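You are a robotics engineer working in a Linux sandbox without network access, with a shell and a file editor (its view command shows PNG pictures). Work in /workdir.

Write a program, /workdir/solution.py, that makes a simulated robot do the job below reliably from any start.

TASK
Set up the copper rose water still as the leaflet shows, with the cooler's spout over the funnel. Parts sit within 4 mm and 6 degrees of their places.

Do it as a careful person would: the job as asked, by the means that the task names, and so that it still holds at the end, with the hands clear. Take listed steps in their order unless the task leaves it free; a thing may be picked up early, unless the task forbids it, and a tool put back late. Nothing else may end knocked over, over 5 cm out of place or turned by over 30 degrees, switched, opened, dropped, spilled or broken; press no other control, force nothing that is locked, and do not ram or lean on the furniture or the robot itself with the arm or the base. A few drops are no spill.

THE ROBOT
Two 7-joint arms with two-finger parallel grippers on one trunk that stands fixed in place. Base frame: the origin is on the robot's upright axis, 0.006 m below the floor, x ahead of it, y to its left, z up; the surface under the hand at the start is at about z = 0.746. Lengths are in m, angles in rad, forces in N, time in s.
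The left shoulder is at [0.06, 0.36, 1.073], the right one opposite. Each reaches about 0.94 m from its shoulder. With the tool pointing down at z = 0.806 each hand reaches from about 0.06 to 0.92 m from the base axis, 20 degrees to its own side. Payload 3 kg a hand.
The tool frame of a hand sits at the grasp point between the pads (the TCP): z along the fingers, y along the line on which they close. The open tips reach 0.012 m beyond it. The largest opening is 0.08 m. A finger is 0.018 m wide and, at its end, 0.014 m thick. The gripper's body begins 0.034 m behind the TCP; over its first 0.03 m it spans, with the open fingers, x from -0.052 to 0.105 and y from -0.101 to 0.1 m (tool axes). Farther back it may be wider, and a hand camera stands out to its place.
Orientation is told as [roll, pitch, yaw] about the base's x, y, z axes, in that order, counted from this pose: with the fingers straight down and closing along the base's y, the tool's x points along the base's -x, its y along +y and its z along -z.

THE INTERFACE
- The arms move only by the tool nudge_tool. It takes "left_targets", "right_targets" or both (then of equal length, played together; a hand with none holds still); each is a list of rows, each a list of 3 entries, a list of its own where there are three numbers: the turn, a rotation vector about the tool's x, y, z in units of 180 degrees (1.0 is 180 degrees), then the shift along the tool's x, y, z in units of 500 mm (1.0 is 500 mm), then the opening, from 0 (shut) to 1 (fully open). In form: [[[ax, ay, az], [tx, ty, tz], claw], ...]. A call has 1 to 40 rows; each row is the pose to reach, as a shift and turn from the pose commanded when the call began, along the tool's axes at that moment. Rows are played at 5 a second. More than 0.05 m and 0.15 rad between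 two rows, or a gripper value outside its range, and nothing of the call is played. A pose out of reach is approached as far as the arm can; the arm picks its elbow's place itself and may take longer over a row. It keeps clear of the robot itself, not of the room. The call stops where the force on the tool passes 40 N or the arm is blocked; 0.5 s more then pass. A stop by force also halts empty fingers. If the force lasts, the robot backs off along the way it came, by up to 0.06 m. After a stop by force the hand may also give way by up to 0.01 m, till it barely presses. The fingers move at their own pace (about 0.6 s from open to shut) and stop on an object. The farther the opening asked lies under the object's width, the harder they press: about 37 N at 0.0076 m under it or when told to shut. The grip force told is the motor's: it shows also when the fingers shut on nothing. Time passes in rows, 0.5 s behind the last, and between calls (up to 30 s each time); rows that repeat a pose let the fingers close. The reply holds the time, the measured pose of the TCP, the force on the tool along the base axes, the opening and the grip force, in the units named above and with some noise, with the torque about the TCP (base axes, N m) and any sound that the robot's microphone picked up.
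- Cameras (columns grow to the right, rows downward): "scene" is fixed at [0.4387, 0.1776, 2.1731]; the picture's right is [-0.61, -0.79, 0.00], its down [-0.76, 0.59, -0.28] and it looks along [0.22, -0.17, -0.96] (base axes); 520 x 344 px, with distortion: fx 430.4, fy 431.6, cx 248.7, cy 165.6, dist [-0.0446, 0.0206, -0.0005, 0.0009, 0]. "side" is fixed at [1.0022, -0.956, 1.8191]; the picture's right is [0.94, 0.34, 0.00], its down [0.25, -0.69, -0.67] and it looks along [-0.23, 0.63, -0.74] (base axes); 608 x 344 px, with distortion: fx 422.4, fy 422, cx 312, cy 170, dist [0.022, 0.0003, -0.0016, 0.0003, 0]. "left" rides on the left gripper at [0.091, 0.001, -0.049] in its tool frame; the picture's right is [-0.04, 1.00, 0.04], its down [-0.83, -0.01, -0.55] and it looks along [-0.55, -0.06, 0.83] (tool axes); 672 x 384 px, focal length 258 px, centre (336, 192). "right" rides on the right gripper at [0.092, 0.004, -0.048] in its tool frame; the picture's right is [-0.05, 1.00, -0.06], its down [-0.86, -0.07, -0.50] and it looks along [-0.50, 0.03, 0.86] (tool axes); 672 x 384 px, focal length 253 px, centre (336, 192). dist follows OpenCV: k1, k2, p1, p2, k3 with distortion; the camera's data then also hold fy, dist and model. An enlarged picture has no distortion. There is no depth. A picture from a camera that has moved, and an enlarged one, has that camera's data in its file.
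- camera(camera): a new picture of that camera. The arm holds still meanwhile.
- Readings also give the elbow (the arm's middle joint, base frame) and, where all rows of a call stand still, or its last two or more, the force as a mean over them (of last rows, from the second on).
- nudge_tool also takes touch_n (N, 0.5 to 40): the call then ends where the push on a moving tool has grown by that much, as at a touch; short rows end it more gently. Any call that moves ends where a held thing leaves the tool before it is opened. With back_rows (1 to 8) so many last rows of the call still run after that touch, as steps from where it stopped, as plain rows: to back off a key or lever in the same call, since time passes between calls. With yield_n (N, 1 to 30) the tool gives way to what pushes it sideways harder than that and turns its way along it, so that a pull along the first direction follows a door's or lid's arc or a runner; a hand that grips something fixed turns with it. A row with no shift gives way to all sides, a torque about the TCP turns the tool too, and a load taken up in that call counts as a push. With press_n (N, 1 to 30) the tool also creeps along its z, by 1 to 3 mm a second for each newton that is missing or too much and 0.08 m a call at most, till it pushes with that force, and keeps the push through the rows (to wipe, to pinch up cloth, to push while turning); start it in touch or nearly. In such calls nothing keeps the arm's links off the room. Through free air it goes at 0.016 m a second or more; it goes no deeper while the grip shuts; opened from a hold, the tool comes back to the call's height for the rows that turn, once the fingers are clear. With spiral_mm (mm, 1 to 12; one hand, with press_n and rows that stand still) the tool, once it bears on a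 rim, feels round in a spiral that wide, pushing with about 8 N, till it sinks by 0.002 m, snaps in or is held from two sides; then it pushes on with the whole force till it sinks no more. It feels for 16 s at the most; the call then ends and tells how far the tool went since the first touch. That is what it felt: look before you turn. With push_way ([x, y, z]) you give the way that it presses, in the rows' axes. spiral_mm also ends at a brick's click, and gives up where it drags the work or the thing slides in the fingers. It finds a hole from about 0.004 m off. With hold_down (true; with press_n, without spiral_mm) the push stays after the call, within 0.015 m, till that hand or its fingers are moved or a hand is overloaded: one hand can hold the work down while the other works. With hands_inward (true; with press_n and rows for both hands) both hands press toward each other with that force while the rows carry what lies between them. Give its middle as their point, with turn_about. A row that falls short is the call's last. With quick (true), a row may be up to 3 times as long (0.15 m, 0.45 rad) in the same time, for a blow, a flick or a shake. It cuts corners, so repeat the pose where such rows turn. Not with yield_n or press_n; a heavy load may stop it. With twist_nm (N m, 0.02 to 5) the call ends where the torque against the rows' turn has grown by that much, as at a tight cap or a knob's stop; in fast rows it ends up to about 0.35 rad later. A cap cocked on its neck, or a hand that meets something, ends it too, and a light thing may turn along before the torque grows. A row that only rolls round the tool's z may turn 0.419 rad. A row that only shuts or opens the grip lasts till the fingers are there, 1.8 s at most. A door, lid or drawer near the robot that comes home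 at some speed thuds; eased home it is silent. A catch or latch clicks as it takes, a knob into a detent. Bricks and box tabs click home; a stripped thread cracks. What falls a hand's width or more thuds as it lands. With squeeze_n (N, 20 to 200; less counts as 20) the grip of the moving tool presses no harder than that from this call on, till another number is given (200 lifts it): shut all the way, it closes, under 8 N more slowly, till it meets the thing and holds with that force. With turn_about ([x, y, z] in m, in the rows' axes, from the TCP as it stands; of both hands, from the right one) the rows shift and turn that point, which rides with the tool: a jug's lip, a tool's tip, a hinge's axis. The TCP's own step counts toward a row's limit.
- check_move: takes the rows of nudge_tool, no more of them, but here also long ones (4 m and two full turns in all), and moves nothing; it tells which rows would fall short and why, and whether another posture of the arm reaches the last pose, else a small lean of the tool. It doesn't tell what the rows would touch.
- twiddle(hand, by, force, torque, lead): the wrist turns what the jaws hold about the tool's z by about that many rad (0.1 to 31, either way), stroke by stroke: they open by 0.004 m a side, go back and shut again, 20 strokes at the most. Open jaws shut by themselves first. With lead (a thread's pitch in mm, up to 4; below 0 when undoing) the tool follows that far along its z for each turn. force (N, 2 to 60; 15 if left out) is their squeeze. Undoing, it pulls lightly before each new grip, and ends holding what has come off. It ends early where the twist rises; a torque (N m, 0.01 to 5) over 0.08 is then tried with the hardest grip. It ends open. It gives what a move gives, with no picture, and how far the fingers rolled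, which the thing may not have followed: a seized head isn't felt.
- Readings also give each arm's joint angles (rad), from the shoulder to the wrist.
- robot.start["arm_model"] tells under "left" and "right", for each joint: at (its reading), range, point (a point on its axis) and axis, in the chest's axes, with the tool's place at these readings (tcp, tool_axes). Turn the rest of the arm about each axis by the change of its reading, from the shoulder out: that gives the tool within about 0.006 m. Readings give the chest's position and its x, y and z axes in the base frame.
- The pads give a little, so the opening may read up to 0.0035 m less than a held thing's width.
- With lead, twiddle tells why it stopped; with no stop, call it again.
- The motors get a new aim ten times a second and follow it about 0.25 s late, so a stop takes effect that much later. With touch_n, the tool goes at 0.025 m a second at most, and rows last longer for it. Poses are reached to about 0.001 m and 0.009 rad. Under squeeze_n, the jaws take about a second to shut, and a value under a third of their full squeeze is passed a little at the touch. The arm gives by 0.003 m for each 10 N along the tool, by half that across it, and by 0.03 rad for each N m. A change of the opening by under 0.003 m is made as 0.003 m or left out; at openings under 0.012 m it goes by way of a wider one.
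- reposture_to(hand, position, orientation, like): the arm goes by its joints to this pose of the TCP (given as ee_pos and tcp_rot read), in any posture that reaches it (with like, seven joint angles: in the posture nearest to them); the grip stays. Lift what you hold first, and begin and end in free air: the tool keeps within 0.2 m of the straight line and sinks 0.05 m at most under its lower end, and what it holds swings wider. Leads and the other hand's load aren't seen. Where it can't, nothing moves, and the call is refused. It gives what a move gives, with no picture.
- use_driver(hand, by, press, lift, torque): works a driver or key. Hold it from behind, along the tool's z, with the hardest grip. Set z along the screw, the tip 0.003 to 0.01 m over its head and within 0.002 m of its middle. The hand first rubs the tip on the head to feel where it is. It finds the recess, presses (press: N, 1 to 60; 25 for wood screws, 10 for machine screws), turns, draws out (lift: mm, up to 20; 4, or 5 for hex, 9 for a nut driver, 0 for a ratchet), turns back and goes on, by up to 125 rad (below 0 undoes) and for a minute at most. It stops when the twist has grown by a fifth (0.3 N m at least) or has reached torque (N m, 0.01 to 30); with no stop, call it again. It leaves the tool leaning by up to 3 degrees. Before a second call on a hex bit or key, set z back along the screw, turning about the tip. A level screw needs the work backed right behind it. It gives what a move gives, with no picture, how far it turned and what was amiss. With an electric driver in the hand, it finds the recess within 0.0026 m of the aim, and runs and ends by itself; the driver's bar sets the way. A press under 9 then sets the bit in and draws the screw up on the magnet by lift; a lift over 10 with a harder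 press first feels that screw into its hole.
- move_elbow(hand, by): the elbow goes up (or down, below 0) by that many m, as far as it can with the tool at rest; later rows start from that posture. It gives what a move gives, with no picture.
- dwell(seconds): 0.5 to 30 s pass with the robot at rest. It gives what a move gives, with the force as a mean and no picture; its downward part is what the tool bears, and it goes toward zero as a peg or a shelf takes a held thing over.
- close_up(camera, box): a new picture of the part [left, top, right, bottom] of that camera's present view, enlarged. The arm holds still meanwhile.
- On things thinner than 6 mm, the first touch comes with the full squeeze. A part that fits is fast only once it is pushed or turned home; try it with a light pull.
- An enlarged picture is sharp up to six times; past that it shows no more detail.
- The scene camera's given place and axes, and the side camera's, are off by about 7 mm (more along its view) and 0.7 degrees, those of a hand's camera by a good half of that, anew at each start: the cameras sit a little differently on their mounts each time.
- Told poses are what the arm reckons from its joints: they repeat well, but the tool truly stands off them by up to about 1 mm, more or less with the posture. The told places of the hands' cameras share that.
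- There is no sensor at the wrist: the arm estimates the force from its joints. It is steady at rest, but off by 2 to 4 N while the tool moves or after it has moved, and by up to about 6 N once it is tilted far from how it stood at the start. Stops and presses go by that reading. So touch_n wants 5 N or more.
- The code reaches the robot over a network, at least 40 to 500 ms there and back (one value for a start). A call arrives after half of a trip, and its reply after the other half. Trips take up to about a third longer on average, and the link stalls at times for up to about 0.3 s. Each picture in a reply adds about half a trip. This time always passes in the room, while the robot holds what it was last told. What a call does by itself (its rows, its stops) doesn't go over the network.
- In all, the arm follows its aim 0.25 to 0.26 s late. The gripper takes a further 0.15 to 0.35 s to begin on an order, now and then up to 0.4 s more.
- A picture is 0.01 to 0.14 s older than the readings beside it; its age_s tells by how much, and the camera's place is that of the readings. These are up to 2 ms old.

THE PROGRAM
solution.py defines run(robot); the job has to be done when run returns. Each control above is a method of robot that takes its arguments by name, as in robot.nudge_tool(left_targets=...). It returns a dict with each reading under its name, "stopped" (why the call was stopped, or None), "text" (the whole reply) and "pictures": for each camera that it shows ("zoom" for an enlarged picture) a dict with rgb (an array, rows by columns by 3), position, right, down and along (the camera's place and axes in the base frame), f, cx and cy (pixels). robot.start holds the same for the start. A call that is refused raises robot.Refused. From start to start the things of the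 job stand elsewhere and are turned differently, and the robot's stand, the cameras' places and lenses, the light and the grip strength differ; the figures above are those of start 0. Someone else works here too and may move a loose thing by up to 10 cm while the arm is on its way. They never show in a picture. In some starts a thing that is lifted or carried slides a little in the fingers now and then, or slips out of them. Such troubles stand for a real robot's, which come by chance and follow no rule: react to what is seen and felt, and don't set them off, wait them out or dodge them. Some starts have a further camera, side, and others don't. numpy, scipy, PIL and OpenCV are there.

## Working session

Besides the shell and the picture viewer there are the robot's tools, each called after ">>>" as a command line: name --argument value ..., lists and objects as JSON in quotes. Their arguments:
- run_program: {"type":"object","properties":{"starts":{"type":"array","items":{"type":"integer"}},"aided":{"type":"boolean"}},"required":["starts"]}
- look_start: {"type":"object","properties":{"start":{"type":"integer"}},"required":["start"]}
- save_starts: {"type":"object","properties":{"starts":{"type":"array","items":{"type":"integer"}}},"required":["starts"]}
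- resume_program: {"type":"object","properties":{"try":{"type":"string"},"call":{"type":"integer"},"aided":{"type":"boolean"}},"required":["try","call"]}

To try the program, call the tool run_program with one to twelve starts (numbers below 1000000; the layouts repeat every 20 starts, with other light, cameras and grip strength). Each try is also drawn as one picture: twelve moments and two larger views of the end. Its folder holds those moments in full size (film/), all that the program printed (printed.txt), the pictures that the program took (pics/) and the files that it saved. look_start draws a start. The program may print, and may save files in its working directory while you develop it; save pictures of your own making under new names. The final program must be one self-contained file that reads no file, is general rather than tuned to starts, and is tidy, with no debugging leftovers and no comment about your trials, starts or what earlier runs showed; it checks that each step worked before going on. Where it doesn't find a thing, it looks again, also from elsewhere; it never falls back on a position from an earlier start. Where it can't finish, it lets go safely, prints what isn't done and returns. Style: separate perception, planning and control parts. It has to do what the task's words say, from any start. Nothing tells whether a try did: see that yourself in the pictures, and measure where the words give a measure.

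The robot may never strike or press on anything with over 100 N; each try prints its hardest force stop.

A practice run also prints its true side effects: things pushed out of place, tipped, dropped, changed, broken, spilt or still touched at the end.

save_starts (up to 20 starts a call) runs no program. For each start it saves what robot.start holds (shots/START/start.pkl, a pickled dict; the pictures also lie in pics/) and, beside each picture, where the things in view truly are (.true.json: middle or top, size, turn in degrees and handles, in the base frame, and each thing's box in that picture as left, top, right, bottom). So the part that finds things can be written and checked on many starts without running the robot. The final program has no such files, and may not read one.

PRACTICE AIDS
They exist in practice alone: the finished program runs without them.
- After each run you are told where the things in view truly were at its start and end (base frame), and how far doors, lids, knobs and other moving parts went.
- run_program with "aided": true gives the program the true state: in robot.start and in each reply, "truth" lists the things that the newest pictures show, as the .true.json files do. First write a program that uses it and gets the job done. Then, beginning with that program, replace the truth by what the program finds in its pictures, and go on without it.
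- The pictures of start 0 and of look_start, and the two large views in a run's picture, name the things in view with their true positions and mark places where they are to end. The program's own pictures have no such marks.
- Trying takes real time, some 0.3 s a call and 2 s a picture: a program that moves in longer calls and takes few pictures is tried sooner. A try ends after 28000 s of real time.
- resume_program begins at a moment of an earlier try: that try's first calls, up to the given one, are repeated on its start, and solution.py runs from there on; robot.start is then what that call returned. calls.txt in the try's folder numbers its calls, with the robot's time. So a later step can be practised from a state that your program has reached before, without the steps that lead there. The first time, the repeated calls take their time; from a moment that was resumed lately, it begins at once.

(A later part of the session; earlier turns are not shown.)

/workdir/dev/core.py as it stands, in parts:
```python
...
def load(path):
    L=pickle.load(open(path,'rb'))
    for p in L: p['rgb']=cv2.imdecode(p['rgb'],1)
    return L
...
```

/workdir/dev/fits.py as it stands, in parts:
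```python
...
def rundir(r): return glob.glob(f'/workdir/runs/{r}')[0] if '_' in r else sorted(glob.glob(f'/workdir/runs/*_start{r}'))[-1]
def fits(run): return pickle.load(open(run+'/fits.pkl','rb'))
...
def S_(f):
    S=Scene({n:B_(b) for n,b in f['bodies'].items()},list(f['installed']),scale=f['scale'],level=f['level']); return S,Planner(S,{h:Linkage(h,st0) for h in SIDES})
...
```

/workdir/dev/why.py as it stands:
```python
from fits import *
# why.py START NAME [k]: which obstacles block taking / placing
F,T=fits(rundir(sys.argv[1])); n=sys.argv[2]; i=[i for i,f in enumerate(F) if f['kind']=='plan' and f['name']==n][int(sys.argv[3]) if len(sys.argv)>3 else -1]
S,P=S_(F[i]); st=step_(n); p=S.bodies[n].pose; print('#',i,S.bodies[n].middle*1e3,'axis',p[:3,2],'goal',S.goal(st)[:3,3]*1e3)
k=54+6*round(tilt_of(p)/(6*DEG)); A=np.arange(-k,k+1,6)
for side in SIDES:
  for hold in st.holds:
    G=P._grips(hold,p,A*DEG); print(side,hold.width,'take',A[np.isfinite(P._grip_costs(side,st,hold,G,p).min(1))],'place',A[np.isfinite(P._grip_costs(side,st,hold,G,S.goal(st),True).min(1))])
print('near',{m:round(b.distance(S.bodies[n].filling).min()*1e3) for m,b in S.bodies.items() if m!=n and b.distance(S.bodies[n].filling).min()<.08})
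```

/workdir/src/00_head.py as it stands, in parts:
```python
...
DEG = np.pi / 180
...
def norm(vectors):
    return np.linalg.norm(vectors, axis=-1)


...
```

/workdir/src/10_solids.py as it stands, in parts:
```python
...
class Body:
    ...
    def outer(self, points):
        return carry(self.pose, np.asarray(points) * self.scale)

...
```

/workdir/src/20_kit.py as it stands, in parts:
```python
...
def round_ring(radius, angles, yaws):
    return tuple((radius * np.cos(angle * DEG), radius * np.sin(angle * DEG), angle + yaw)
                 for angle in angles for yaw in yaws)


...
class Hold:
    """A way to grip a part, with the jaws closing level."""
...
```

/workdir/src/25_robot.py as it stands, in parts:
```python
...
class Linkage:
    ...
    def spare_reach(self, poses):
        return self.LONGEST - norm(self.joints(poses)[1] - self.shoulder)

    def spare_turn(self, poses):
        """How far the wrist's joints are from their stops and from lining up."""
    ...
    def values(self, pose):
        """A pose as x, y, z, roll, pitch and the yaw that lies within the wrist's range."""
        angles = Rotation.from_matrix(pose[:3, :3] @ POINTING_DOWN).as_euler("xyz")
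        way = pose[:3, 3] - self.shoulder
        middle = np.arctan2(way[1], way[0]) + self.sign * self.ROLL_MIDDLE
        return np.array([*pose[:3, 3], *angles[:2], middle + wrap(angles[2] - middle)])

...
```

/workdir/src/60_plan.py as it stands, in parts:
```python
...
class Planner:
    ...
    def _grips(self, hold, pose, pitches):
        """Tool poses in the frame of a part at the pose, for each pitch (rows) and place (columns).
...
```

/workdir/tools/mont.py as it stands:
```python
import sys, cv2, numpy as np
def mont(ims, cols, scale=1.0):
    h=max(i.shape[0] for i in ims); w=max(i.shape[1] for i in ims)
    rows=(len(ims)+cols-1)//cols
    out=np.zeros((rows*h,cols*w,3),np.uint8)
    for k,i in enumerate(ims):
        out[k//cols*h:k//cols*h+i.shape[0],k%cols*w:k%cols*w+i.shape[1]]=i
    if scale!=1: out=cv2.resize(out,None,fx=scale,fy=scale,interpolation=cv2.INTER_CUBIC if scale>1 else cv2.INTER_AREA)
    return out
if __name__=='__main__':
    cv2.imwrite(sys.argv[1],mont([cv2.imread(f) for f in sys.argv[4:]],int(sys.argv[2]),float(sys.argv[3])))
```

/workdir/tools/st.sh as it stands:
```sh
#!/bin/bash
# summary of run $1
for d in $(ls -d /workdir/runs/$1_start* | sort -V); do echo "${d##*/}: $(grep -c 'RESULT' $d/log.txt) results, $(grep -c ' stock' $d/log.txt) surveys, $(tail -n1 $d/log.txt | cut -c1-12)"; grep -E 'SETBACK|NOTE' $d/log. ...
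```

>>> run_program --starts '[40,61,42,43,64,45,46,47]'

```text
start 40: the program ran to its end; ended at 1653 s after 541 calls; force stops 0; side effects: none; picture: runs/027_start40/film.png
truly, at the start (base frame, m): spirit burner middle [0.769, 0.144, 0.766], turned -60.0 degrees; tripod leg middle [0.607, -0.41, 0.797], turned 23.0 degrees; tripod leg middle [0.621, -0.368, 0.797], turned -23.0 degrees; tripod leg middle [0.635, -0.325, 0.797], turned 57.0 degrees; tripod ring middle [0.861, 0.154, 0.751], turned -89.0 degrees; copper boiler middle [0.981, 0.267, 0.782], turned -97.0 degrees; sieve plate middle [0.659, 0.056, 0.782], turned -96.0 degrees; copper column middle [0.717, -0.443, 0.777], turned -47.0 degrees; petal sieve middle [0.759, -0.498, 0.773], turned -117.0 degrees; copper dome middle [0.724, 0.369, 0.778], turned -97.0 degrees; wooden pillar middle [0.849, -0.369, 0.815], turned 50.0 degrees; blue phial middle [0.647, -0.088, 0.777], turned -108.0 degrees; small funnel middle [0.859, -0.438, 0.775], turned -49.0 degrees; copper cooler middle [0.724, -0.341, 0.784], turned -87.0 degrees; cooling coil middle [0.804, 0.299, 0.789], turned -44.0 degrees; swan neck pipe middle [0.644, 0.19, 0.8], turned 71.0 degrees
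truly, at the end (base frame, m): spirit burner middle [0.855, -0.07, 0.788], turned -91.0 degrees; tripod leg middle [0.899, -0.097, 0.797], turned -60.0 degrees; tripod leg middle [0.809, -0.095, 0.797], turned -126.0 degrees; tripod leg middle [0.855, -0.018, 0.797], turned -155.0 degrees; tripod ring middle [0.862, -0.075, 0.837], turned -121.0 degrees; copper boiler middle [0.981, 0.267, 0.782], turned -97.0 degrees; sieve plate middle [0.659, 0.056, 0.782], turned -96.0 degrees; copper column middle [0.717, -0.443, 0.777], turned -47.0 degrees; petal sieve middle [0.759, -0.498, 0.773], turned -117.0 degrees; copper dome middle [0.724, 0.369, 0.778], turned -97.0 degrees; wooden pillar middle [0.849, -0.369, 0.815], turned 50.0 degrees; blue phial middle [0.647, -0.088, 0.777], turned -108.0 degrees; small funnel middle [0.859, -0.438, 0.775], turned -49.0 degrees; copper cooler middle [0.724, -0.341, 0.784], turned -87.0 degrees; cooling coil middle [0.804, 0.299, 0.789], turned -44.0 degrees; swan neck pipe middle [0.644, 0.19, 0.8], turned 71.0 degrees
Setback: no hand can bring the boiler to its place.
Setback: no hand can bring the boiler to its place.
Setback: no hand can bring the boiler to its place.
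Setback: no hand can bring the boiler to its place.
Setback: no hand can bring the boiler to its place.
Setback: no hand can bring the boiler to its place.
Setback: no hand can bring the boiler to its place.
Setback: no hand can bring the boiler to its place.
Not done: boiler, sieve plate, column, petal sieve, dome, phial, pillar, funnel, cooler, coil, pipe, thermometer.

start 61: the program ran to its end; ended at 1410 s after 629 calls; force stops 0; side effects: none; picture: runs/027_start61/film.png
truly, at the start (base frame, m): spirit burner middle [0.721, -0.474, 0.764], turned -131.0 degrees; tripod leg middle [0.622, -0.368, 0.795], turned -29.0 degrees; tripod leg middle [0.612, -0.412, 0.795], turned 137.0 degrees; tripod leg middle [0.601, -0.455, 0.795], turned 157.0 degrees; tripod ring middle [0.865, 0.096, 0.749], turned -99.0 degrees; copper boiler middle [0.896, 0.288, 0.78], turned -75.0 degrees; sieve plate middle [0.655, -0.036, 0.78], turned -88.0 degrees; copper column middle [0.643, 0.28, 0.775], turned -103.0 degrees; petal sieve middle [0.589, -0.191, 0.771], turned -96.0 degrees; copper dome middle [0.725, 0.118, 0.776], turned -97.0 degrees; wooden pillar middle [0.88, -0.419, 0.813], turned -118.0 degrees; blue phial middle [0.738, 0.227, 0.775], turned -125.0 degrees; small funnel middle [0.855, -0.484, 0.773], turned 42.0 degrees; copper cooler middle [0.694, -0.382, 0.781], turned -99.0 degrees; cooling coil middle [0.752, -0.557, 0.786], turned -89.0 degrees; swan neck pipe middle [0.626, 0.116, 0.798], turned -85.0 degrees
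truly, at the end (base frame, m): spirit burner middle [0.826, -0.062, 0.786], turned 102.0 degrees; tripod leg middle [0.788, -0.098, 0.795], turned -3.0 degrees; tripod leg middle [0.814, -0.012, 0.795], turned 63.0 degrees; tripod leg middle [0.876, -0.077, 0.795], turned 72.0 degrees; tripod ring middle [0.834, -0.065, 0.835], turned -107.0 degrees; copper boiler middle [0.827, -0.061, 0.863], turned -132.0 degrees; sieve plate middle [0.824, -0.062, 0.867], turned 105.0 degrees; copper column middle [0.827, -0.061, 0.918], turned 50.0 degrees; petal sieve middle [0.827, -0.062, 0.936], turned 96.0 degrees; copper dome middle [0.827, -0.061, 0.969], turned -104.0 degrees; wooden pillar middle [0.79, -0.181, 0.811], turned -95.0 degrees; blue phial middle [0.771, -0.242, 0.797], turned -122.0 degrees; small funnel middle [0.771, -0.243, 0.833], turned -144.0 degrees; copper cooler middle [0.785, -0.198, 0.898], turned -108.0 degrees; cooling coil middle [0.791, -0.181, 0.919], turned -66.0 degrees; swan neck pipe middle [0.809, -0.122, 0.997], turned -107.0 degrees
The still is set up.

start 42: the program ran to its end; ended at 1550 s after 663 calls; force stops 0; side effects: none; picture: runs/027_start42/film.png
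truly, at the start (base frame, m): spirit burner middle [0.729, 0.13, 0.764], turned -95.0 degrees; tripod leg middle [0.612, 0.187, 0.794], turned 4.0 degrees; tripod leg middle [0.607, 0.144, 0.794], turned -45.0 degrees; tripod leg middle [0.602, 0.101, 0.794], turned 49.0 degrees; tripod ring middle [0.866, 0.139, 0.749], turned -107.0 degrees; copper boiler middle [0.859, 0.288, 0.779], turned -77.0 degrees; sieve plate middle [0.662, 0.302, 0.779], turned -81.0 degrees; copper column middle [0.755, 0.311, 0.774], turned -90.0 degrees; petal sieve middle [0.61, -0.109, 0.77], turned -130.0 degrees; copper dome middle [0.685, -0.459, 0.775], turned -90.0 degrees; wooden pillar middle [0.638, -0.226, 0.811], turned -88.0 degrees; blue phial middle [0.736, -0.515, 0.774], turned -95.0 degrees; small funnel middle [0.606, -0.285, 0.772], turned -33.0 degrees; copper cooler middle [0.74, -0.364, 0.781], turned -78.0 degrees; cooling coil middle [0.661, 0.023, 0.785], turned -85.0 degrees; swan neck pipe middle [0.817, -0.42, 0.797], turned -86.0 degrees
truly, at the end (base frame, m): spirit burner middle [0.827, -0.047, 0.785], turned -101.0 degrees; tripod leg middle [0.876, -0.052, 0.794], turned -96.0 degrees; tripod leg middle [0.796, -0.086, 0.794], turned -27.0 degrees; tripod leg middle [0.806, 0.0, 0.794], turned -72.0 degrees; tripod ring middle [0.822, -0.053, 0.832], turned 143.0 degrees; copper boiler middle [0.827, -0.047, 0.86], turned -151.0 degrees; sieve plate middle [0.827, -0.047, 0.864], turned 83.0 degrees; copper column middle [0.826, -0.047, 0.913], turned 19.0 degrees; petal sieve middle [0.827, -0.047, 0.931], turned 24.0 degrees; copper dome middle [0.826, -0.047, 0.963], turned 143.0 degrees; wooden pillar middle [0.812, -0.166, 0.809], turned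 -45.0 degrees; blue phial middle [0.806, -0.226, 0.796], turned -92.0 degrees; small funnel middle [0.807, -0.226, 0.83], turned 9.0 degrees; copper cooler middle [0.81, -0.183, 0.894], turned -96.0 degrees; cooling coil middle [0.813, -0.166, 0.914], turned -62.0 degrees; swan neck pipe middle [0.819, -0.107, 0.99], turned -96.0 degrees
Setback: the right hand was stopped on its way.
The still is set up.

start 43: the program ran to its end; ended at 1271 s after 585 calls; force stops 0; side effects: none; picture: runs/027_start43/film.png
truly, at the start (base frame, m): spirit burner middle [0.723, 0.107, 0.753], turned -82.0 degrees; tripod leg middle [0.611, 0.189, 0.782], turned 72.0 degrees; tripod leg middle [0.623, 0.149, 0.782], turned -57.0 degrees; tripod leg middle [0.635, 0.109, 0.782], turned 65.0 degrees; tripod ring middle [0.896, 0.161, 0.739], turned -96.0 degrees; copper boiler middle [0.927, 0.264, 0.768], turned -131.0 degrees; sieve plate middle [0.648, 0.051, 0.768], turned -65.0 degrees; copper column middle [0.64, -0.203, 0.763], turned -130.0 degrees; petal sieve middle [0.736, 0.206, 0.759], turned -91.0 degrees; copper dome middle [0.615, 0.334, 0.764], turned -96.0 degrees; wooden pillar middle [0.839, -0.288, 0.798], turned -16.0 degrees; blue phial middle [0.781, -0.535, 0.763], turned -124.0 degrees; small funnel middle [0.82, -0.35, 0.761], turned -179.0 degrees; copper cooler middle [0.712, -0.337, 0.769], turned -97.0 degrees; cooling coil middle [0.696, -0.45, 0.774], turned -126.0 degrees; swan neck pipe middle [0.601, -0.379, 0.785], turned -92.0 degrees
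truly, at the end (base frame, m): spirit burner middle [0.824, 0.006, 0.773], turned 34.0 degrees; tripod leg middle [0.811, 0.053, 0.782], turned 140.0 degrees; tripod leg middle [0.79, -0.028, 0.782], turned -28.0 degrees; tripod leg middle [0.871, -0.005, 0.782], turned -47.0 degrees; tripod ring middle [0.832, 0.004, 0.819], turned -104.0 degrees; copper boiler middle [0.825, 0.006, 0.846], turned -105.0 degrees; sieve plate middle [0.824, 0.006, 0.849], turned 91.0 degrees; copper column middle [0.824, 0.006, 0.897], turned 75.0 degrees; petal sieve middle [0.825, 0.006, 0.913], turned 45.0 degrees; copper dome middle [0.824, 0.007, 0.944], turned 59.0 degrees; wooden pillar middle [0.796, -0.106, 0.796], turned 18.0 degrees; blue phial middle [0.782, -0.163, 0.784], turned -137.0 degrees; small funnel middle [0.784, -0.163, 0.817], turned -166.0 degrees; copper cooler middle [0.792, -0.122, 0.878], turned -104.0 degrees; cooling coil middle [0.796, -0.105, 0.897], turned -160.0 degrees; swan neck pipe middle [0.81, -0.05, 0.97], turned -104.0 degrees
The still is set up.

start 64: the program ran to its end; ended at 1535 s after 700 calls; force stops 0; side effects: none; picture: runs/027_start64/film.png
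truly, at the start (base frame, m): spirit burner middle [0.712, 0.118, 0.758], turned -83.0 degrees; tripod leg middle [0.6, -0.315, 0.789], turned -77.0 degrees; tripod leg middle [0.588, -0.357, 0.789], turned -143.0 degrees; tripod leg middle [0.575, -0.399, 0.789], turned 126.0 degrees; tripod ring middle [0.846, 0.1, 0.744], turned -115.0 degrees; copper boiler middle [0.725, -0.325, 0.774], turned -87.0 degrees; sieve plate middle [0.64, 0.304, 0.774], turned -114.0 degrees; copper column middle [0.691, -0.567, 0.769], turned -136.0 degrees; petal sieve middle [0.664, 0.01, 0.765], turned -92.0 degrees; copper dome middle [0.734, 0.274, 0.77], turned -90.0 degrees; wooden pillar middle [0.865, -0.392, 0.806], turned 128.0 degrees; blue phial middle [0.655, -0.056, 0.769], turned -69.0 degrees; small funnel middle [0.846, -0.457, 0.767], turned 63.0 degrees; copper cooler middle [0.869, 0.295, 0.775], turned -83.0 degrees; cooling coil middle [0.744, -0.445, 0.78], turned -71.0 degrees; swan neck pipe middle [0.634, 0.146, 0.792], turned -112.0 degrees
truly, at the end (base frame, m): spirit burner middle [0.835, -0.048, 0.78], turned 159.0 degrees; tripod leg middle [0.885, -0.055, 0.789], turned 74.0 degrees; tripod leg middle [0.804, -0.088, 0.789], turned 78.0 degrees; tripod leg middle [0.816, -0.002, 0.789], turned 56.0 degrees; tripod ring middle [0.844, -0.049, 0.828], turned -97.0 degrees; copper boiler middle [0.836, -0.049, 0.856], turned 95.0 degrees; sieve plate middle [0.836, -0.049, 0.86], turned 29.0 degrees; copper column middle [0.836, -0.049, 0.909], turned 37.0 degrees; petal sieve middle [0.836, -0.05, 0.927], turned 41.0 degrees; copper dome middle [0.836, -0.049, 0.959], turned 22.0 degrees; wooden pillar middle [0.82, -0.168, 0.804], turned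 177.0 degrees; blue phial middle [0.813, -0.229, 0.791], turned -66.0 degrees; small funnel middle [0.813, -0.228, 0.826], turned 82.0 degrees; copper cooler middle [0.818, -0.186, 0.889], turned -97.0 degrees; cooling coil middle [0.821, -0.169, 0.91], turned -49.0 degrees; swan neck pipe middle [0.828, -0.109, 0.986], turned -97.0 degrees
Setback: the cooler is not where it was.
The still is set up.

start 45: the program ran to its end; ended at 2672 s after 972 calls; force stops 0; side effects: none; picture: runs/027_start45/film.png
truly, at the start (base frame, m): spirit burner middle [0.696, 0.177, 0.75], turned -80.0 degrees; tripod leg middle [0.623, 0.232, 0.779], turned 10.0 degrees; tripod leg middle [0.616, 0.19, 0.779], turned 150.0 degrees; tripod leg middle [0.608, 0.148, 0.779], turned -75.0 degrees; tripod ring middle [0.823, 0.184, 0.735], turned -103.0 degrees; copper boiler middle [0.847, 0.336, 0.765], turned -133.0 degrees; sieve plate middle [0.68, 0.081, 0.765], turned -69.0 degrees; copper column middle [0.611, 0.33, 0.76], turned -102.0 degrees; petal sieve middle [0.67, -0.054, 0.756], turned -83.0 degrees; copper dome middle [0.714, 0.288, 0.761], turned -103.0 degrees; wooden pillar middle [0.843, -0.31, 0.796], turned -38.0 degrees; blue phial middle [0.775, -0.502, 0.76], turned -52.0 degrees; small funnel middle [0.884, -0.362, 0.758], turned 123.0 degrees; copper cooler middle [0.723, -0.278, 0.766], turned -105.0 degrees; cooling coil middle [0.757, -0.39, 0.771], turned -120.0 degrees; swan neck pipe middle [0.62, -0.236, 0.782], turned -80.0 degrees
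truly, at the end (base frame, m): spirit burner middle [0.8, -0.001, 0.771], turned 69.0 degrees; tripod leg middle [0.773, -0.044, 0.779], turned -1.0 degrees; tripod leg middle [0.848, -0.002, 0.779], turned -122.0 degrees; tripod leg middle [0.775, 0.041, 0.779], turned 14.0 degrees; tripod ring middle [0.794, -0.008, 0.817], turned 149.0 degrees; copper boiler middle [0.799, -0.001, 0.844], turned -151.0 degrees; sieve plate middle [0.799, -0.002, 0.848], turned -85.0 degrees; copper column middle [0.799, -0.001, 0.897], turned -75.0 degrees; petal sieve middle [0.799, 0.0, 0.914], turned -175.0 degrees; copper dome middle [0.706, -0.011, 0.755], turned -51.0 degrees; wooden pillar middle [0.843, -0.31, 0.796], turned -38.0 degrees; blue phial middle [0.775, -0.502, 0.76], turned -52.0 degrees; small funnel middle [0.884, -0.362, 0.758], turned 123.0 degrees; copper cooler middle [0.723, -0.278, 0.766], turned -105.0 degrees; cooling coil middle [0.757, -0.39, 0.771], turned -120.0 degrees; swan neck pipe middle [0.62, -0.236, 0.782], turned -80.0 degrees
Setback: the first leg can't be placed as it is held.
Setback: the left hand was stopped on its way.
Setback: the left hand was stopped on its way.
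Setback: the left hand was stopped on its way.
Setback: no hand can bring the dome to its place.
Setback: no hand can bring the dome to its place.
Setback: no hand can bring the dome to its place.
Setback: no hand can bring the dome to its place.
Setback: no hand can bring the dome to its place.
Setback: no hand can bring the dome to its place.
Setback: no hand can bring the dome to its place.
Setback: no hand can bring the dome to its place.
Not done: dome, phial, pillar, funnel, cooler, coil, pipe, thermometer.

start 46: the program ran to its end; ended at 1618 s after 670 calls; force stops 0; side effects: none; picture: runs/027_start46/film.png
truly, at the start (base frame, m): spirit burner middle [0.72, -0.545, 0.754], turned -88.0 degrees; tripod leg middle [0.606, 0.234, 0.785], turned 102.0 degrees; tripod leg middle [0.605, 0.19, 0.785], turned 145.0 degrees; tripod leg middle [0.604, 0.146, 0.785], turned -73.0 degrees; tripod ring middle [0.85, 0.199, 0.74], turned -72.0 degrees; copper boiler middle [0.862, 0.323, 0.77], turned -101.0 degrees; sieve plate middle [0.639, 0.316, 0.77], turned -72.0 degrees; copper column middle [0.658, -0.184, 0.765], turned -101.0 degrees; petal sieve middle [0.731, 0.357, 0.761], turned -85.0 degrees; copper dome middle [0.769, -0.408, 0.766], turned -74.0 degrees; wooden pillar middle [0.596, -0.377, 0.802], turned 45.0 degrees; blue phial middle [0.683, 0.172, 0.765], turned -57.0 degrees; small funnel middle [0.595, -0.309, 0.763], turned -20.0 degrees; copper cooler middle [0.79, -0.307, 0.772], turned -95.0 degrees; cooling coil middle [0.612, 0.085, 0.776], turned -77.0 degrees; swan neck pipe middle [0.912, -0.373, 0.788], turned 54.0 degrees
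truly, at the end (base frame, m): spirit burner middle [0.796, -0.004, 0.776], turned 108.0 degrees; tripod leg middle [0.846, 0.002, 0.785], turned -170.0 degrees; tripod leg middle [0.775, -0.05, 0.785], turned -168.0 degrees; tripod leg middle [0.765, 0.037, 0.785], turned -14.0 degrees; tripod ring middle [0.791, 0.003, 0.824], turned 36.0 degrees; copper boiler middle [0.796, -0.004, 0.852], turned -125.0 degrees; sieve plate middle [0.798, -0.004, 0.856], turned 84.0 degrees; copper column middle [0.796, -0.004, 0.906], turned 95.0 degrees; petal sieve middle [0.795, -0.005, 0.924], turned 91.0 degrees; copper dome middle [0.796, -0.004, 0.956], turned -99.0 degrees; wooden pillar middle [0.808, -0.125, 0.8], turned 171.0 degrees; blue phial middle [0.815, -0.187, 0.787], turned 19.0 degrees; small funnel middle [0.815, -0.187, 0.822], turned -155.0 degrees; copper cooler middle [0.81, -0.143, 0.886], turned -84.0 degrees; cooling coil middle [0.808, -0.124, 0.907], turned -40.0 degrees; swan neck pipe middle [0.802, -0.065, 0.983], turned -84.0 degrees
Setback: the ring is not where it was.
The still is set up.

start 47: the program ran to its end; ended at 1293 s after 622 calls; force stops 0; side effects: none; picture: runs/027_start47/film.png
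truly, at the start (base frame, m): spirit burner middle [0.722, -0.422, 0.761], turned -58.0 degrees; tripod leg middle [0.588, 0.33, 0.791], turned -178.0 degrees; tripod leg middle [0.616, 0.295, 0.791], turned 5.0 degrees; tripod leg middle [0.643, 0.26, 0.791], turned 125.0 degrees; tripod ring middle [0.86, 0.301, 0.746], turned -86.0 degrees; copper boiler middle [0.868, 0.48, 0.777], turned -100.0 degrees; sieve plate middle [0.612, 0.151, 0.777], turned -74.0 degrees; copper column middle [0.741, 0.328, 0.772], turned -130.0 degrees; petal sieve middle [0.826, -0.27, 0.768], turned -111.0 degrees; copper dome middle [0.574, 0.442, 0.773], turned -80.0 degrees; wooden pillar middle [0.7, -0.218, 0.809], turned 141.0 degrees; blue phial middle [0.758, 0.431, 0.772], turned -75.0 degrees; small funnel middle [0.678, -0.284, 0.77], turned 112.0 degrees; copper cooler middle [0.829, -0.16, 0.778], turned -65.0 degrees; cooling coil middle [0.646, 0.012, 0.783], turned -103.0 degrees; swan neck pipe middle [0.951, -0.214, 0.794], turned -82.0 degrees
truly, at the end (base frame, m): spirit burner middle [0.818, 0.142, 0.783], turned -61.0 degrees; tripod leg middle [0.797, 0.094, 0.791], turned 10.0 degrees; tripod leg middle [0.786, 0.183, 0.791], turned 12.0 degrees; tripod leg middle [0.868, 0.148, 0.791], turned -36.0 degrees; tripod ring middle [0.826, 0.143, 0.831], turned -83.0 degrees; copper boiler middle [0.819, 0.143, 0.859], turned -103.0 degrees; sieve plate middle [0.818, 0.145, 0.863], turned -146.0 degrees; copper column middle [0.819, 0.143, 0.914], turned -173.0 degrees; petal sieve middle [0.819, 0.144, 0.931], turned -154.0 degrees; copper dome middle [0.82, 0.143, 0.964], turned 127.0 degrees; wooden pillar middle [0.833, 0.02, 0.807], turned -3.0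 degrees; blue phial middle [0.84, -0.042, 0.793], turned 142.0 degrees; small funnel middle [0.841, -0.041, 0.829], turned 68.0 degrees; copper cooler middle [0.835, 0.002, 0.894], turned -84.0 degrees; cooling coil middle [0.833, 0.019, 0.914], turned 113.0 degrees; swan neck pipe middle [0.826, 0.08, 0.992], turned -84.0 degrees
The still is set up.
```

>>> save_starts --starts '[20,40,60,80,100,120,140,160,101,102,103,104,105,106,107,108,109,110,111,112]'

```text
shots/20: start.pkl, pics/000_scene.true.json, pics/000_right.true.json, pics/000_left.true.json, pics/000_side.true.json
shots/40: start.pkl, pics/000_scene.true.json, pics/000_right.true.json, pics/000_left.true.json, pics/000_side.true.json
shots/60: start.pkl, pics/000_scene.true.json, pics/000_right.true.json, pics/000_left.true.json, pics/000_side.true.json
shots/80: start.pkl, pics/000_scene.true.json, pics/000_right.true.json, pics/000_left.true.json, pics/000_side.true.json
shots/100: start.pkl, pics/000_scene.true.json, pics/000_right.true.json, pics/000_left.true.json, pics/000_side.true.json
shots/120: start.pkl, pics/000_scene.true.json, pics/000_right.true.json, pics/000_left.true.json, pics/000_side.true.json
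shots/140: start.pkl, pics/000_scene.true.json, pics/000_right.true.json, pics/000_left.true.json, pics/000_side.true.json
shots/160: start.pkl, pics/000_scene.true.json, pics/000_right.true.json, pics/000_left.true.json, pics/000_side.true.json
shots/101: start.pkl, pics/000_scene.true.json, pics/000_right.true.json, pics/000_left.true.json, pics/000_side.true.json
shots/102: start.pkl, pics/000_scene.true.json, pics/000_right.true.json, pics/000_left.true.json, pics/000_side.true.json
shots/103: start.pkl, pics/000_scene.true.json, pics/000_right.true.json, pics/000_left.true.json, pics/000_side.true.json
shots/104: start.pkl, pics/000_scene.true.json, pics/000_right.true.json, pics/000_left.true.json, pics/000_side.true.json
shots/105: start.pkl, pics/000_scene.true.json, pics/000_right.true.json, pics/000_left.true.json, pics/000_side.true.json
shots/106: start.pkl, pics/000_scene.true.json, pics/000_right.true.json, pics/000_left.true.json, pics/000_side.true.json
shots/107: start.pkl, pics/000_scene.true.json, pics/000_right.true.json, pics/000_left.true.json, pics/000_side.true.json
shots/108: start.pkl, pics/000_scene.true.json, pics/000_right.true.json, pics/000_left.true.json, pics/000_side.true.json
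shots/109: start.pkl, pics/000_scene.true.json, pics/000_right.true.json, pics/000_left.true.json, pics/000_side.true.json
shots/110: start.pkl, pics/000_scene.true.json, pics/000_right.true.json, pics/000_left.true.json, pics/000_side.true.json
shots/111: start.pkl, pics/000_scene.true.json, pics/000_right.true.json, pics/000_left.true.json, pics/000_side.true.json
shots/112: start.pkl, pics/000_scene.true.json, pics/000_right.true.json, pics/000_left.true.json, pics/000_side.true.json
```

```bash
cd /workdir; tools/st.sh 027 | grep -v "slid" | cut -c1-100 | awk '!s[$2$3$4$5$6$7$8]++' | head -40; cd dev; python why.py 45 dome | cut -c1-200
```

```text
027_start40: 5 results, 8 surveys, 1247 end
 434 SETBACK no hand can bring the boiler to its place
 529   NOTE fallen #46 BOILER q 0.80 [980.1 266.8 782.1] tilt 0
 630   NOTE fallen #50 BOILER q 0.00 [  0.   0. 782.] tilt 0
 668   NOTE fallen #51 BOILER q 0.82 [980.1 266.8 782. ] tilt 0
 773   NOTE fallen #55 BOILER q 0.79 [980.1 267.  781.9] tilt 0
 884   NOTE fallen #59 BOILER q 0.81 [980.4 266.7 781.7] tilt 0
1014   NOTE fallen #63 BOILER q 0.82 [980.  266.8 782. ] tilt 0
1106   NOTE fallen #67 BOILER q 0.00 [  0.   0. 782.] tilt 0
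1142   NOTE fallen #68 BOILER q 0.82 [979.9 266.9 782.1] tilt 0
1236   NOTE fallen #72 BOILER q 0.81 [979.9 266.8 782.2] tilt 0
027_start42: 17 results, 3 surveys, 1131 end
 781 NOTE SLIPOUT cooler c465 [ 747.2 -319.8  879.6]
 781 SETBACK the right hand was stopped on its way
 910   NOTE fallen #120 COOLER q 0.79 [ 738.4 -340.4  780.7] tilt 0
027_start43: 17 results, 2 surveys,  951 end
027_start45: 10 results, 12 surveys, 1973 end
 272 SETBACK the first leg can't be placed as it is held
 573 NOTE SLIPOUT sieve plate c336 [675.2  58.4 858.9]
 573 SETBACK the left hand was stopped on its way
 647   NOTE fallen #72 PLATE q 0.82 [672.8  63.5 765. ] tilt 0
 708 NOTE SLIPOUT column c423 [645.9 269.6 837.7]
 709 SETBACK the column slipped out of the fingers
 802   NOTE fallen #88 COLUMN q 0.79 [661.3 270.8 764.9] tilt 64
 827 NOTE SLIPOUT dome c480 [710.8 114.5 862.5]
 946   NOTE fallen #100 COLUMN q 0.82 [682.6 256.9 759.1] tilt 90
1009   NOTE fallen #101 PETALS q 0.76 [669.4 -60.2 755.5] tilt 0
1059   NOTE fallen #102 DOME q 0.82 [705.9 -11.  754. ] tilt 122
1138 SETBACK no hand can bring the dome to its place
1214   NOTE fallen #121 DOME q 0.00 [  0.    0.  760.4] tilt 0
1242   NOTE fallen #122 DOME q 0.82 [705.9 -11.3 754.1] tilt 122
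1328   NOTE fallen #126 DOME q 0.00 [  0.    0.  760.4] tilt 0
1358   NOTE fallen #127 DOME q 0.84 [705.9 -11.  754.2] tilt 122
1444   NOTE fallen #130 DOME q 0.00 [  0.    0.  760.4] tilt 0
1473   NOTE fallen #131 DOME q 0.85 [705.9 -11.1 754.1] tilt 122
1554   NOTE fallen #134 DOME q 0.00 [  0.    0.  760.4] tilt 0
1583   NOTE fallen #135 DOME q 0.84 [705.9 -11.1 753.8] tilt 122
1672   NOTE fallen #138 DOME q 0.00 [  0.    0.  760.4] tilt 0
1706   NOTE fallen #139 DOME q 0.82 [706.  -11.1 753.9] tilt 122
1797   NOTE fallen #143 DOME q 0.00 [  0.    0.  760.4] tilt 0
# 149 [705.74 -11.04 754.28] axis [ 0.28  0.8  -0.53] goal [799.24  -1.08 915.  ]
left 20 take [] place [-54 -48 -42 -36 -30 -24 -18 -12  12  18  24  30  36  42  48  54  60  66  72  78]
left 64.8 take [] place [-54 -48 -42 -36 -12  12  36  42  48  54  60  66  72  78]
right 20 take [] place [-54 -48 -42 -36 -30 -24 -18 -12  12  18  24  30  36  42  48  54  60  66  72  78]
right 64.8 take [] place [-54 -48 -42 -36 -12  12  36  42  48  54  60  66  72  78]
near {'table': 1, 'board': 2, 'burner': 45, 'second leg': 56, 'third leg': 37, 'ring': 44, 'boiler': 45, 'sieve plate': 59}
```

```bash
cd /workdir && cat > dev/var.py <<'EOF'
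import json,glob,sys,numpy as np
def T(s):
    d={}
    for f in glob.glob(f'/workdir/shots/{s}/pics/*.true.json'):
        for t in json.load(open(f))['things']: d[t['name']]=np.array(t.get('middle',t.get('top')))
    return d
S=sorted(int(p.split('/')[-1]) for p in glob.glob('/workdir/shots/*')); n=0
for s in S:
    if s<20: continue
    a,b=T(s),T(s%20); k=[x for x in a if x in b and 'leg' not in x]; e=np.median([np.linalg.norm((a[x]-b[x])[:2]) for x in k]); n+=1
    if e>.003: print(s,'differs',round(e*1e3),'boiler',a.get('copper boiler'))
print(n)
EOF
python dev/var.py
```

```text
Traceback (most recent call last):
  File "/workdir/dev/var.py", line 10, in <module>
    a,b=T(s),T(s%20); k=[x for x in a if x in b and 'leg' not in x]; e=np.median([np.linalg.norm((a[x]-b[x])[:2]) for x in k]); n+=1
                                                                                                  ~~~~^~~~~
TypeError: unsupported operand type(s) for -: 'NoneType' and 'NoneType'
```

```bash
cd /workdir && python -c "
import json;print(str(json.load(open('shots/40/pics/000_side.true.json')))[:500])"; sed -n 40,42p dev/core.py
```

```text
{'time_s': 0.0, 'things': [{'name': 'spirit burner', 'centre': [0.76, 0.174, 0.765], 'size': [0.046, 0.046, 0.038], 'yaw': -102.0, 'tilt': 0, 'foot_top_z': [0.746, 0.785], 'box': [299, 118, 311, 130]}, {'name': 'tripod leg', 'centre': [0.642, -0.464, 0.795], 'size': [0.012, 0.012, 0.09], 'yaw': 47.0, 'tilt': 0, 'foot_top_z': [0.75, 0.84], 'box': [289, 270, 294, 284]}, {'name': 'tripod leg', 'centre': [0.637, -0.421, 0.795], 'size': [0.012, 0.012, 0.09], 'yaw': 1.0, 'tilt': 0, 'foot_top_z': [0.75
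def true_body(t,s):
    S=globals()[NAMES[t['name']]]
    return Body(S,frame(t['centre'],t['yaw']*DEG)@frame(-(S.low+S.high)/2*s),s)
```

```bash
cd /workdir && sed -i "s/t.get('middle',t.get('top'))/t['centre']/" dev/var.py && python dev/var.py; python - <<'EOF'
import json,glob
for s in range(20):
    d={t['name']:t['centre'] for f in glob.glob(f'/workdir/shots/{s}/pics/*.true.json') for t in json.load(open(f))['things']}
    print(s,d['copper boiler'][:2],end='; ')
EOF
ls runs/027_start40 runs/027_start40/pics | head -20
```

```text
23
0 [0.648, 0.309]; 1 [0.896, 0.288]; 2 [0.859, 0.288]; 3 [0.927, 0.264]; 4 [0.725, -0.325]; 5 [0.847, 0.336]; 6 [0.862, 0.323]; 7 [0.868, 0.48]; 8 [0.874, 0.308]; 9 [0.904, 0.279]; 10 [0.852, 0.42]; 11 [0.663, 0.013]; 12 [0.887, 0.361]; 13 [0.854, 0.287]; 14 [0.889, 0.218]; 15 [0.853, 0.316]; 16 [0.905, 0.431]; 17 [0.903, 0.41]; 18 [0.743, 0.315]; 19 [0.822, 0.367]; runs/027_start40:
calls.txt
film
film.png
fits.pkl
log.txt
pics
printed.txt
solution.py
v

runs/027_start40/pics:
000_left.json
000_left.png
000_right.json
000_right.png
000_scene.json
000_scene.png
000_side.json
000_side.png
```

View /workdir/runs/027_start40/film.png

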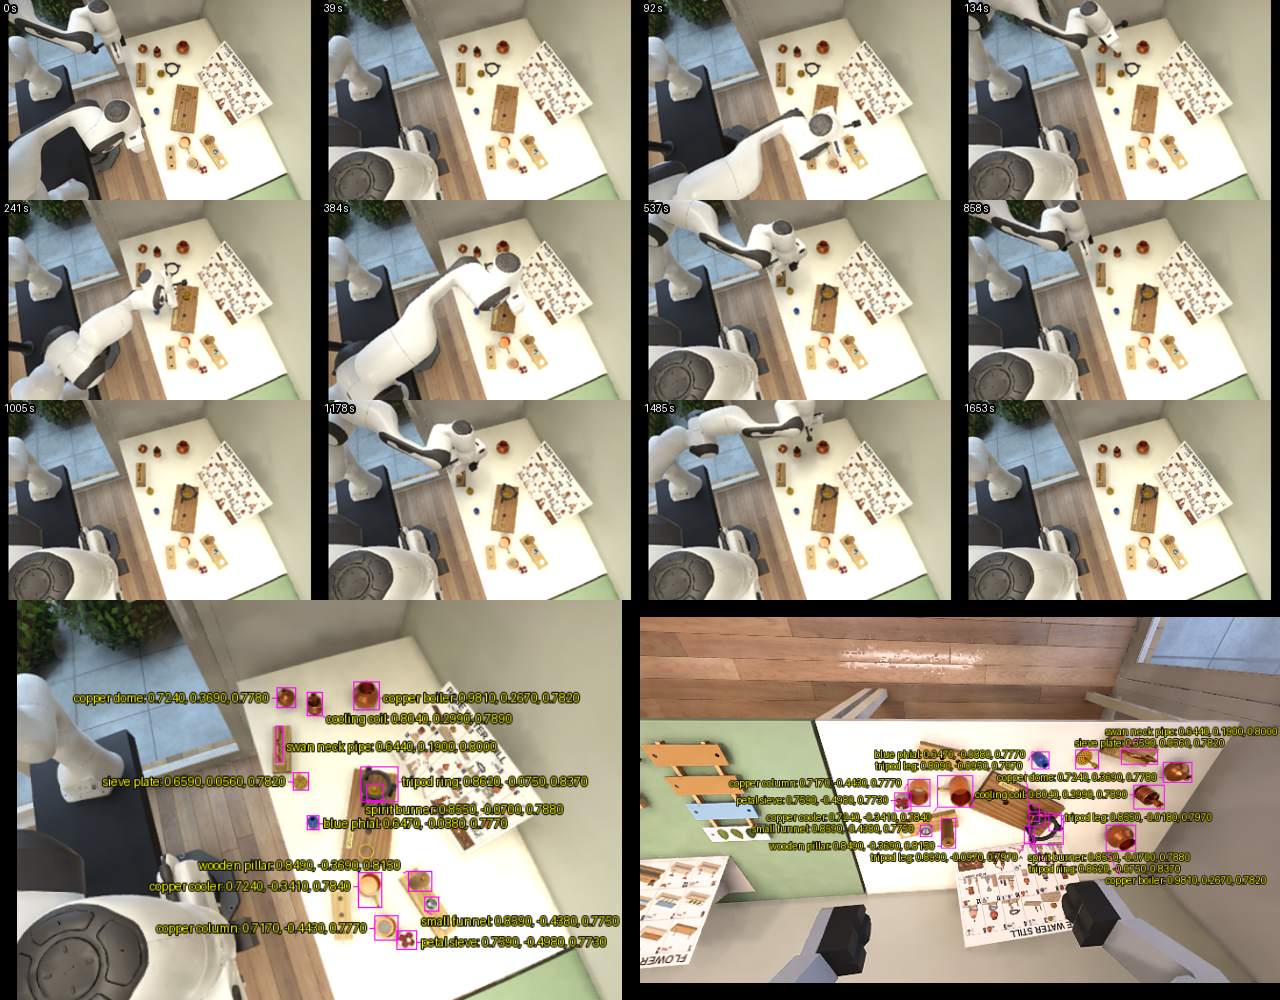

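```bash
cd /workdir/dev && cat > far.py <<'EOF'
from fits import *
for r in ('027_start40','023_start3002'):
    F,_=fits(rundir(r)); f=[f for f in F if f['kind']=='plan'][-1]; S,P=S_(f); b=S.bodies['boiler']; L=P.linkages['left']
    print(r,S.scale,norm(b.outer([0,0,.07])-L.shoulder))
    for name,h in (('neck',Hold(58.4,60)),('pinch',Hold(3.7,60,round_ring(27.4,range(0,360,5),(-90,90)))),('inside',Hold(51,60,from_inside=True))):
        A=np.arange(-78,79,6); G=P._grips(h,b.pose,A*DEG); T=b.pose@G.reshape(-1,4,4)
        for lim in (54,78):
            s=np.where((L.spare_turn(T)>0)&(np.repeat(abs(A),G.shape[1])<=lim),L.spare_reach(T),-1); i=s.argmax(); print('  ',name,lim,round(s[i]*1e3,1),L.values(T[i])[3:]/DEG)
EOF
python far.py; python -c "
import pickle,numpy as np
s=pickle.load(open('/workdir/shots/0/start.pkl','rb'));m=s['arm_model']['left'];print(np.round(m['range'],2).tolist())"
```

```text
027_start40 0.9981213730578096 0.9596371873176578
   neck 54 -18.3 [ -0.23 -54.05 -26.15]
   neck 78 -18.3 [ -0.23 -54.05 -26.15]
   pinch 54 -8.3 [ -0.22 -54.06 -31.16]
   pinch 78 -5.7 [ -0.4  -72.07 -35.96]
   inside 54 -18.3 [ -0.23 -54.05 -26.15]
   inside 78 -18.3 [ -0.23 -54.05 -26.15]
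023_start3002 0.9638882565327416 0.9736396449710659
   neck 54 -32.1 [ -0.15 -47.94 -19.34]
   neck 78 -32.1 [ -0.15 -47.94 -19.34]
   pinch 54 -22.7 [ -0.08 -53.89  15.62]
   pinch 78 -20.4 [ -0.13 -71.89  20.67]
   inside 54 -32.1 [ -0.15 -47.94 -19.34]
   inside 78 -32.1 [ -0.15 -47.94 -19.34]
[[-2.86, 2.86], [-1.73, 1.73], [-2.86, 2.86], [0.1, 3.04], [-2.86, 2.86], [-0.58, 3.12], [-3.65, 2.08]]
```

```bash
cd /workdir && wc -l src/*.py && ls runs | tail -12
```

```text
    99 src/00_head.py
   252 src/10_solids.py
   155 src/20_kit.py
   113 src/25_robot.py
   177 src/30_fit.py
   234 src/40_search.py
    36 src/45_calib.py
   195 src/50_scene.py
   411 src/60_plan.py
   126 src/70_arm.py
   374 src/80_job.py
  2172 total
026_start5003
026_start5005
026_start5009
026_start5012
027_start40
027_start42
027_start43
027_start45
027_start46
027_start47
027_start61
027_start64
```

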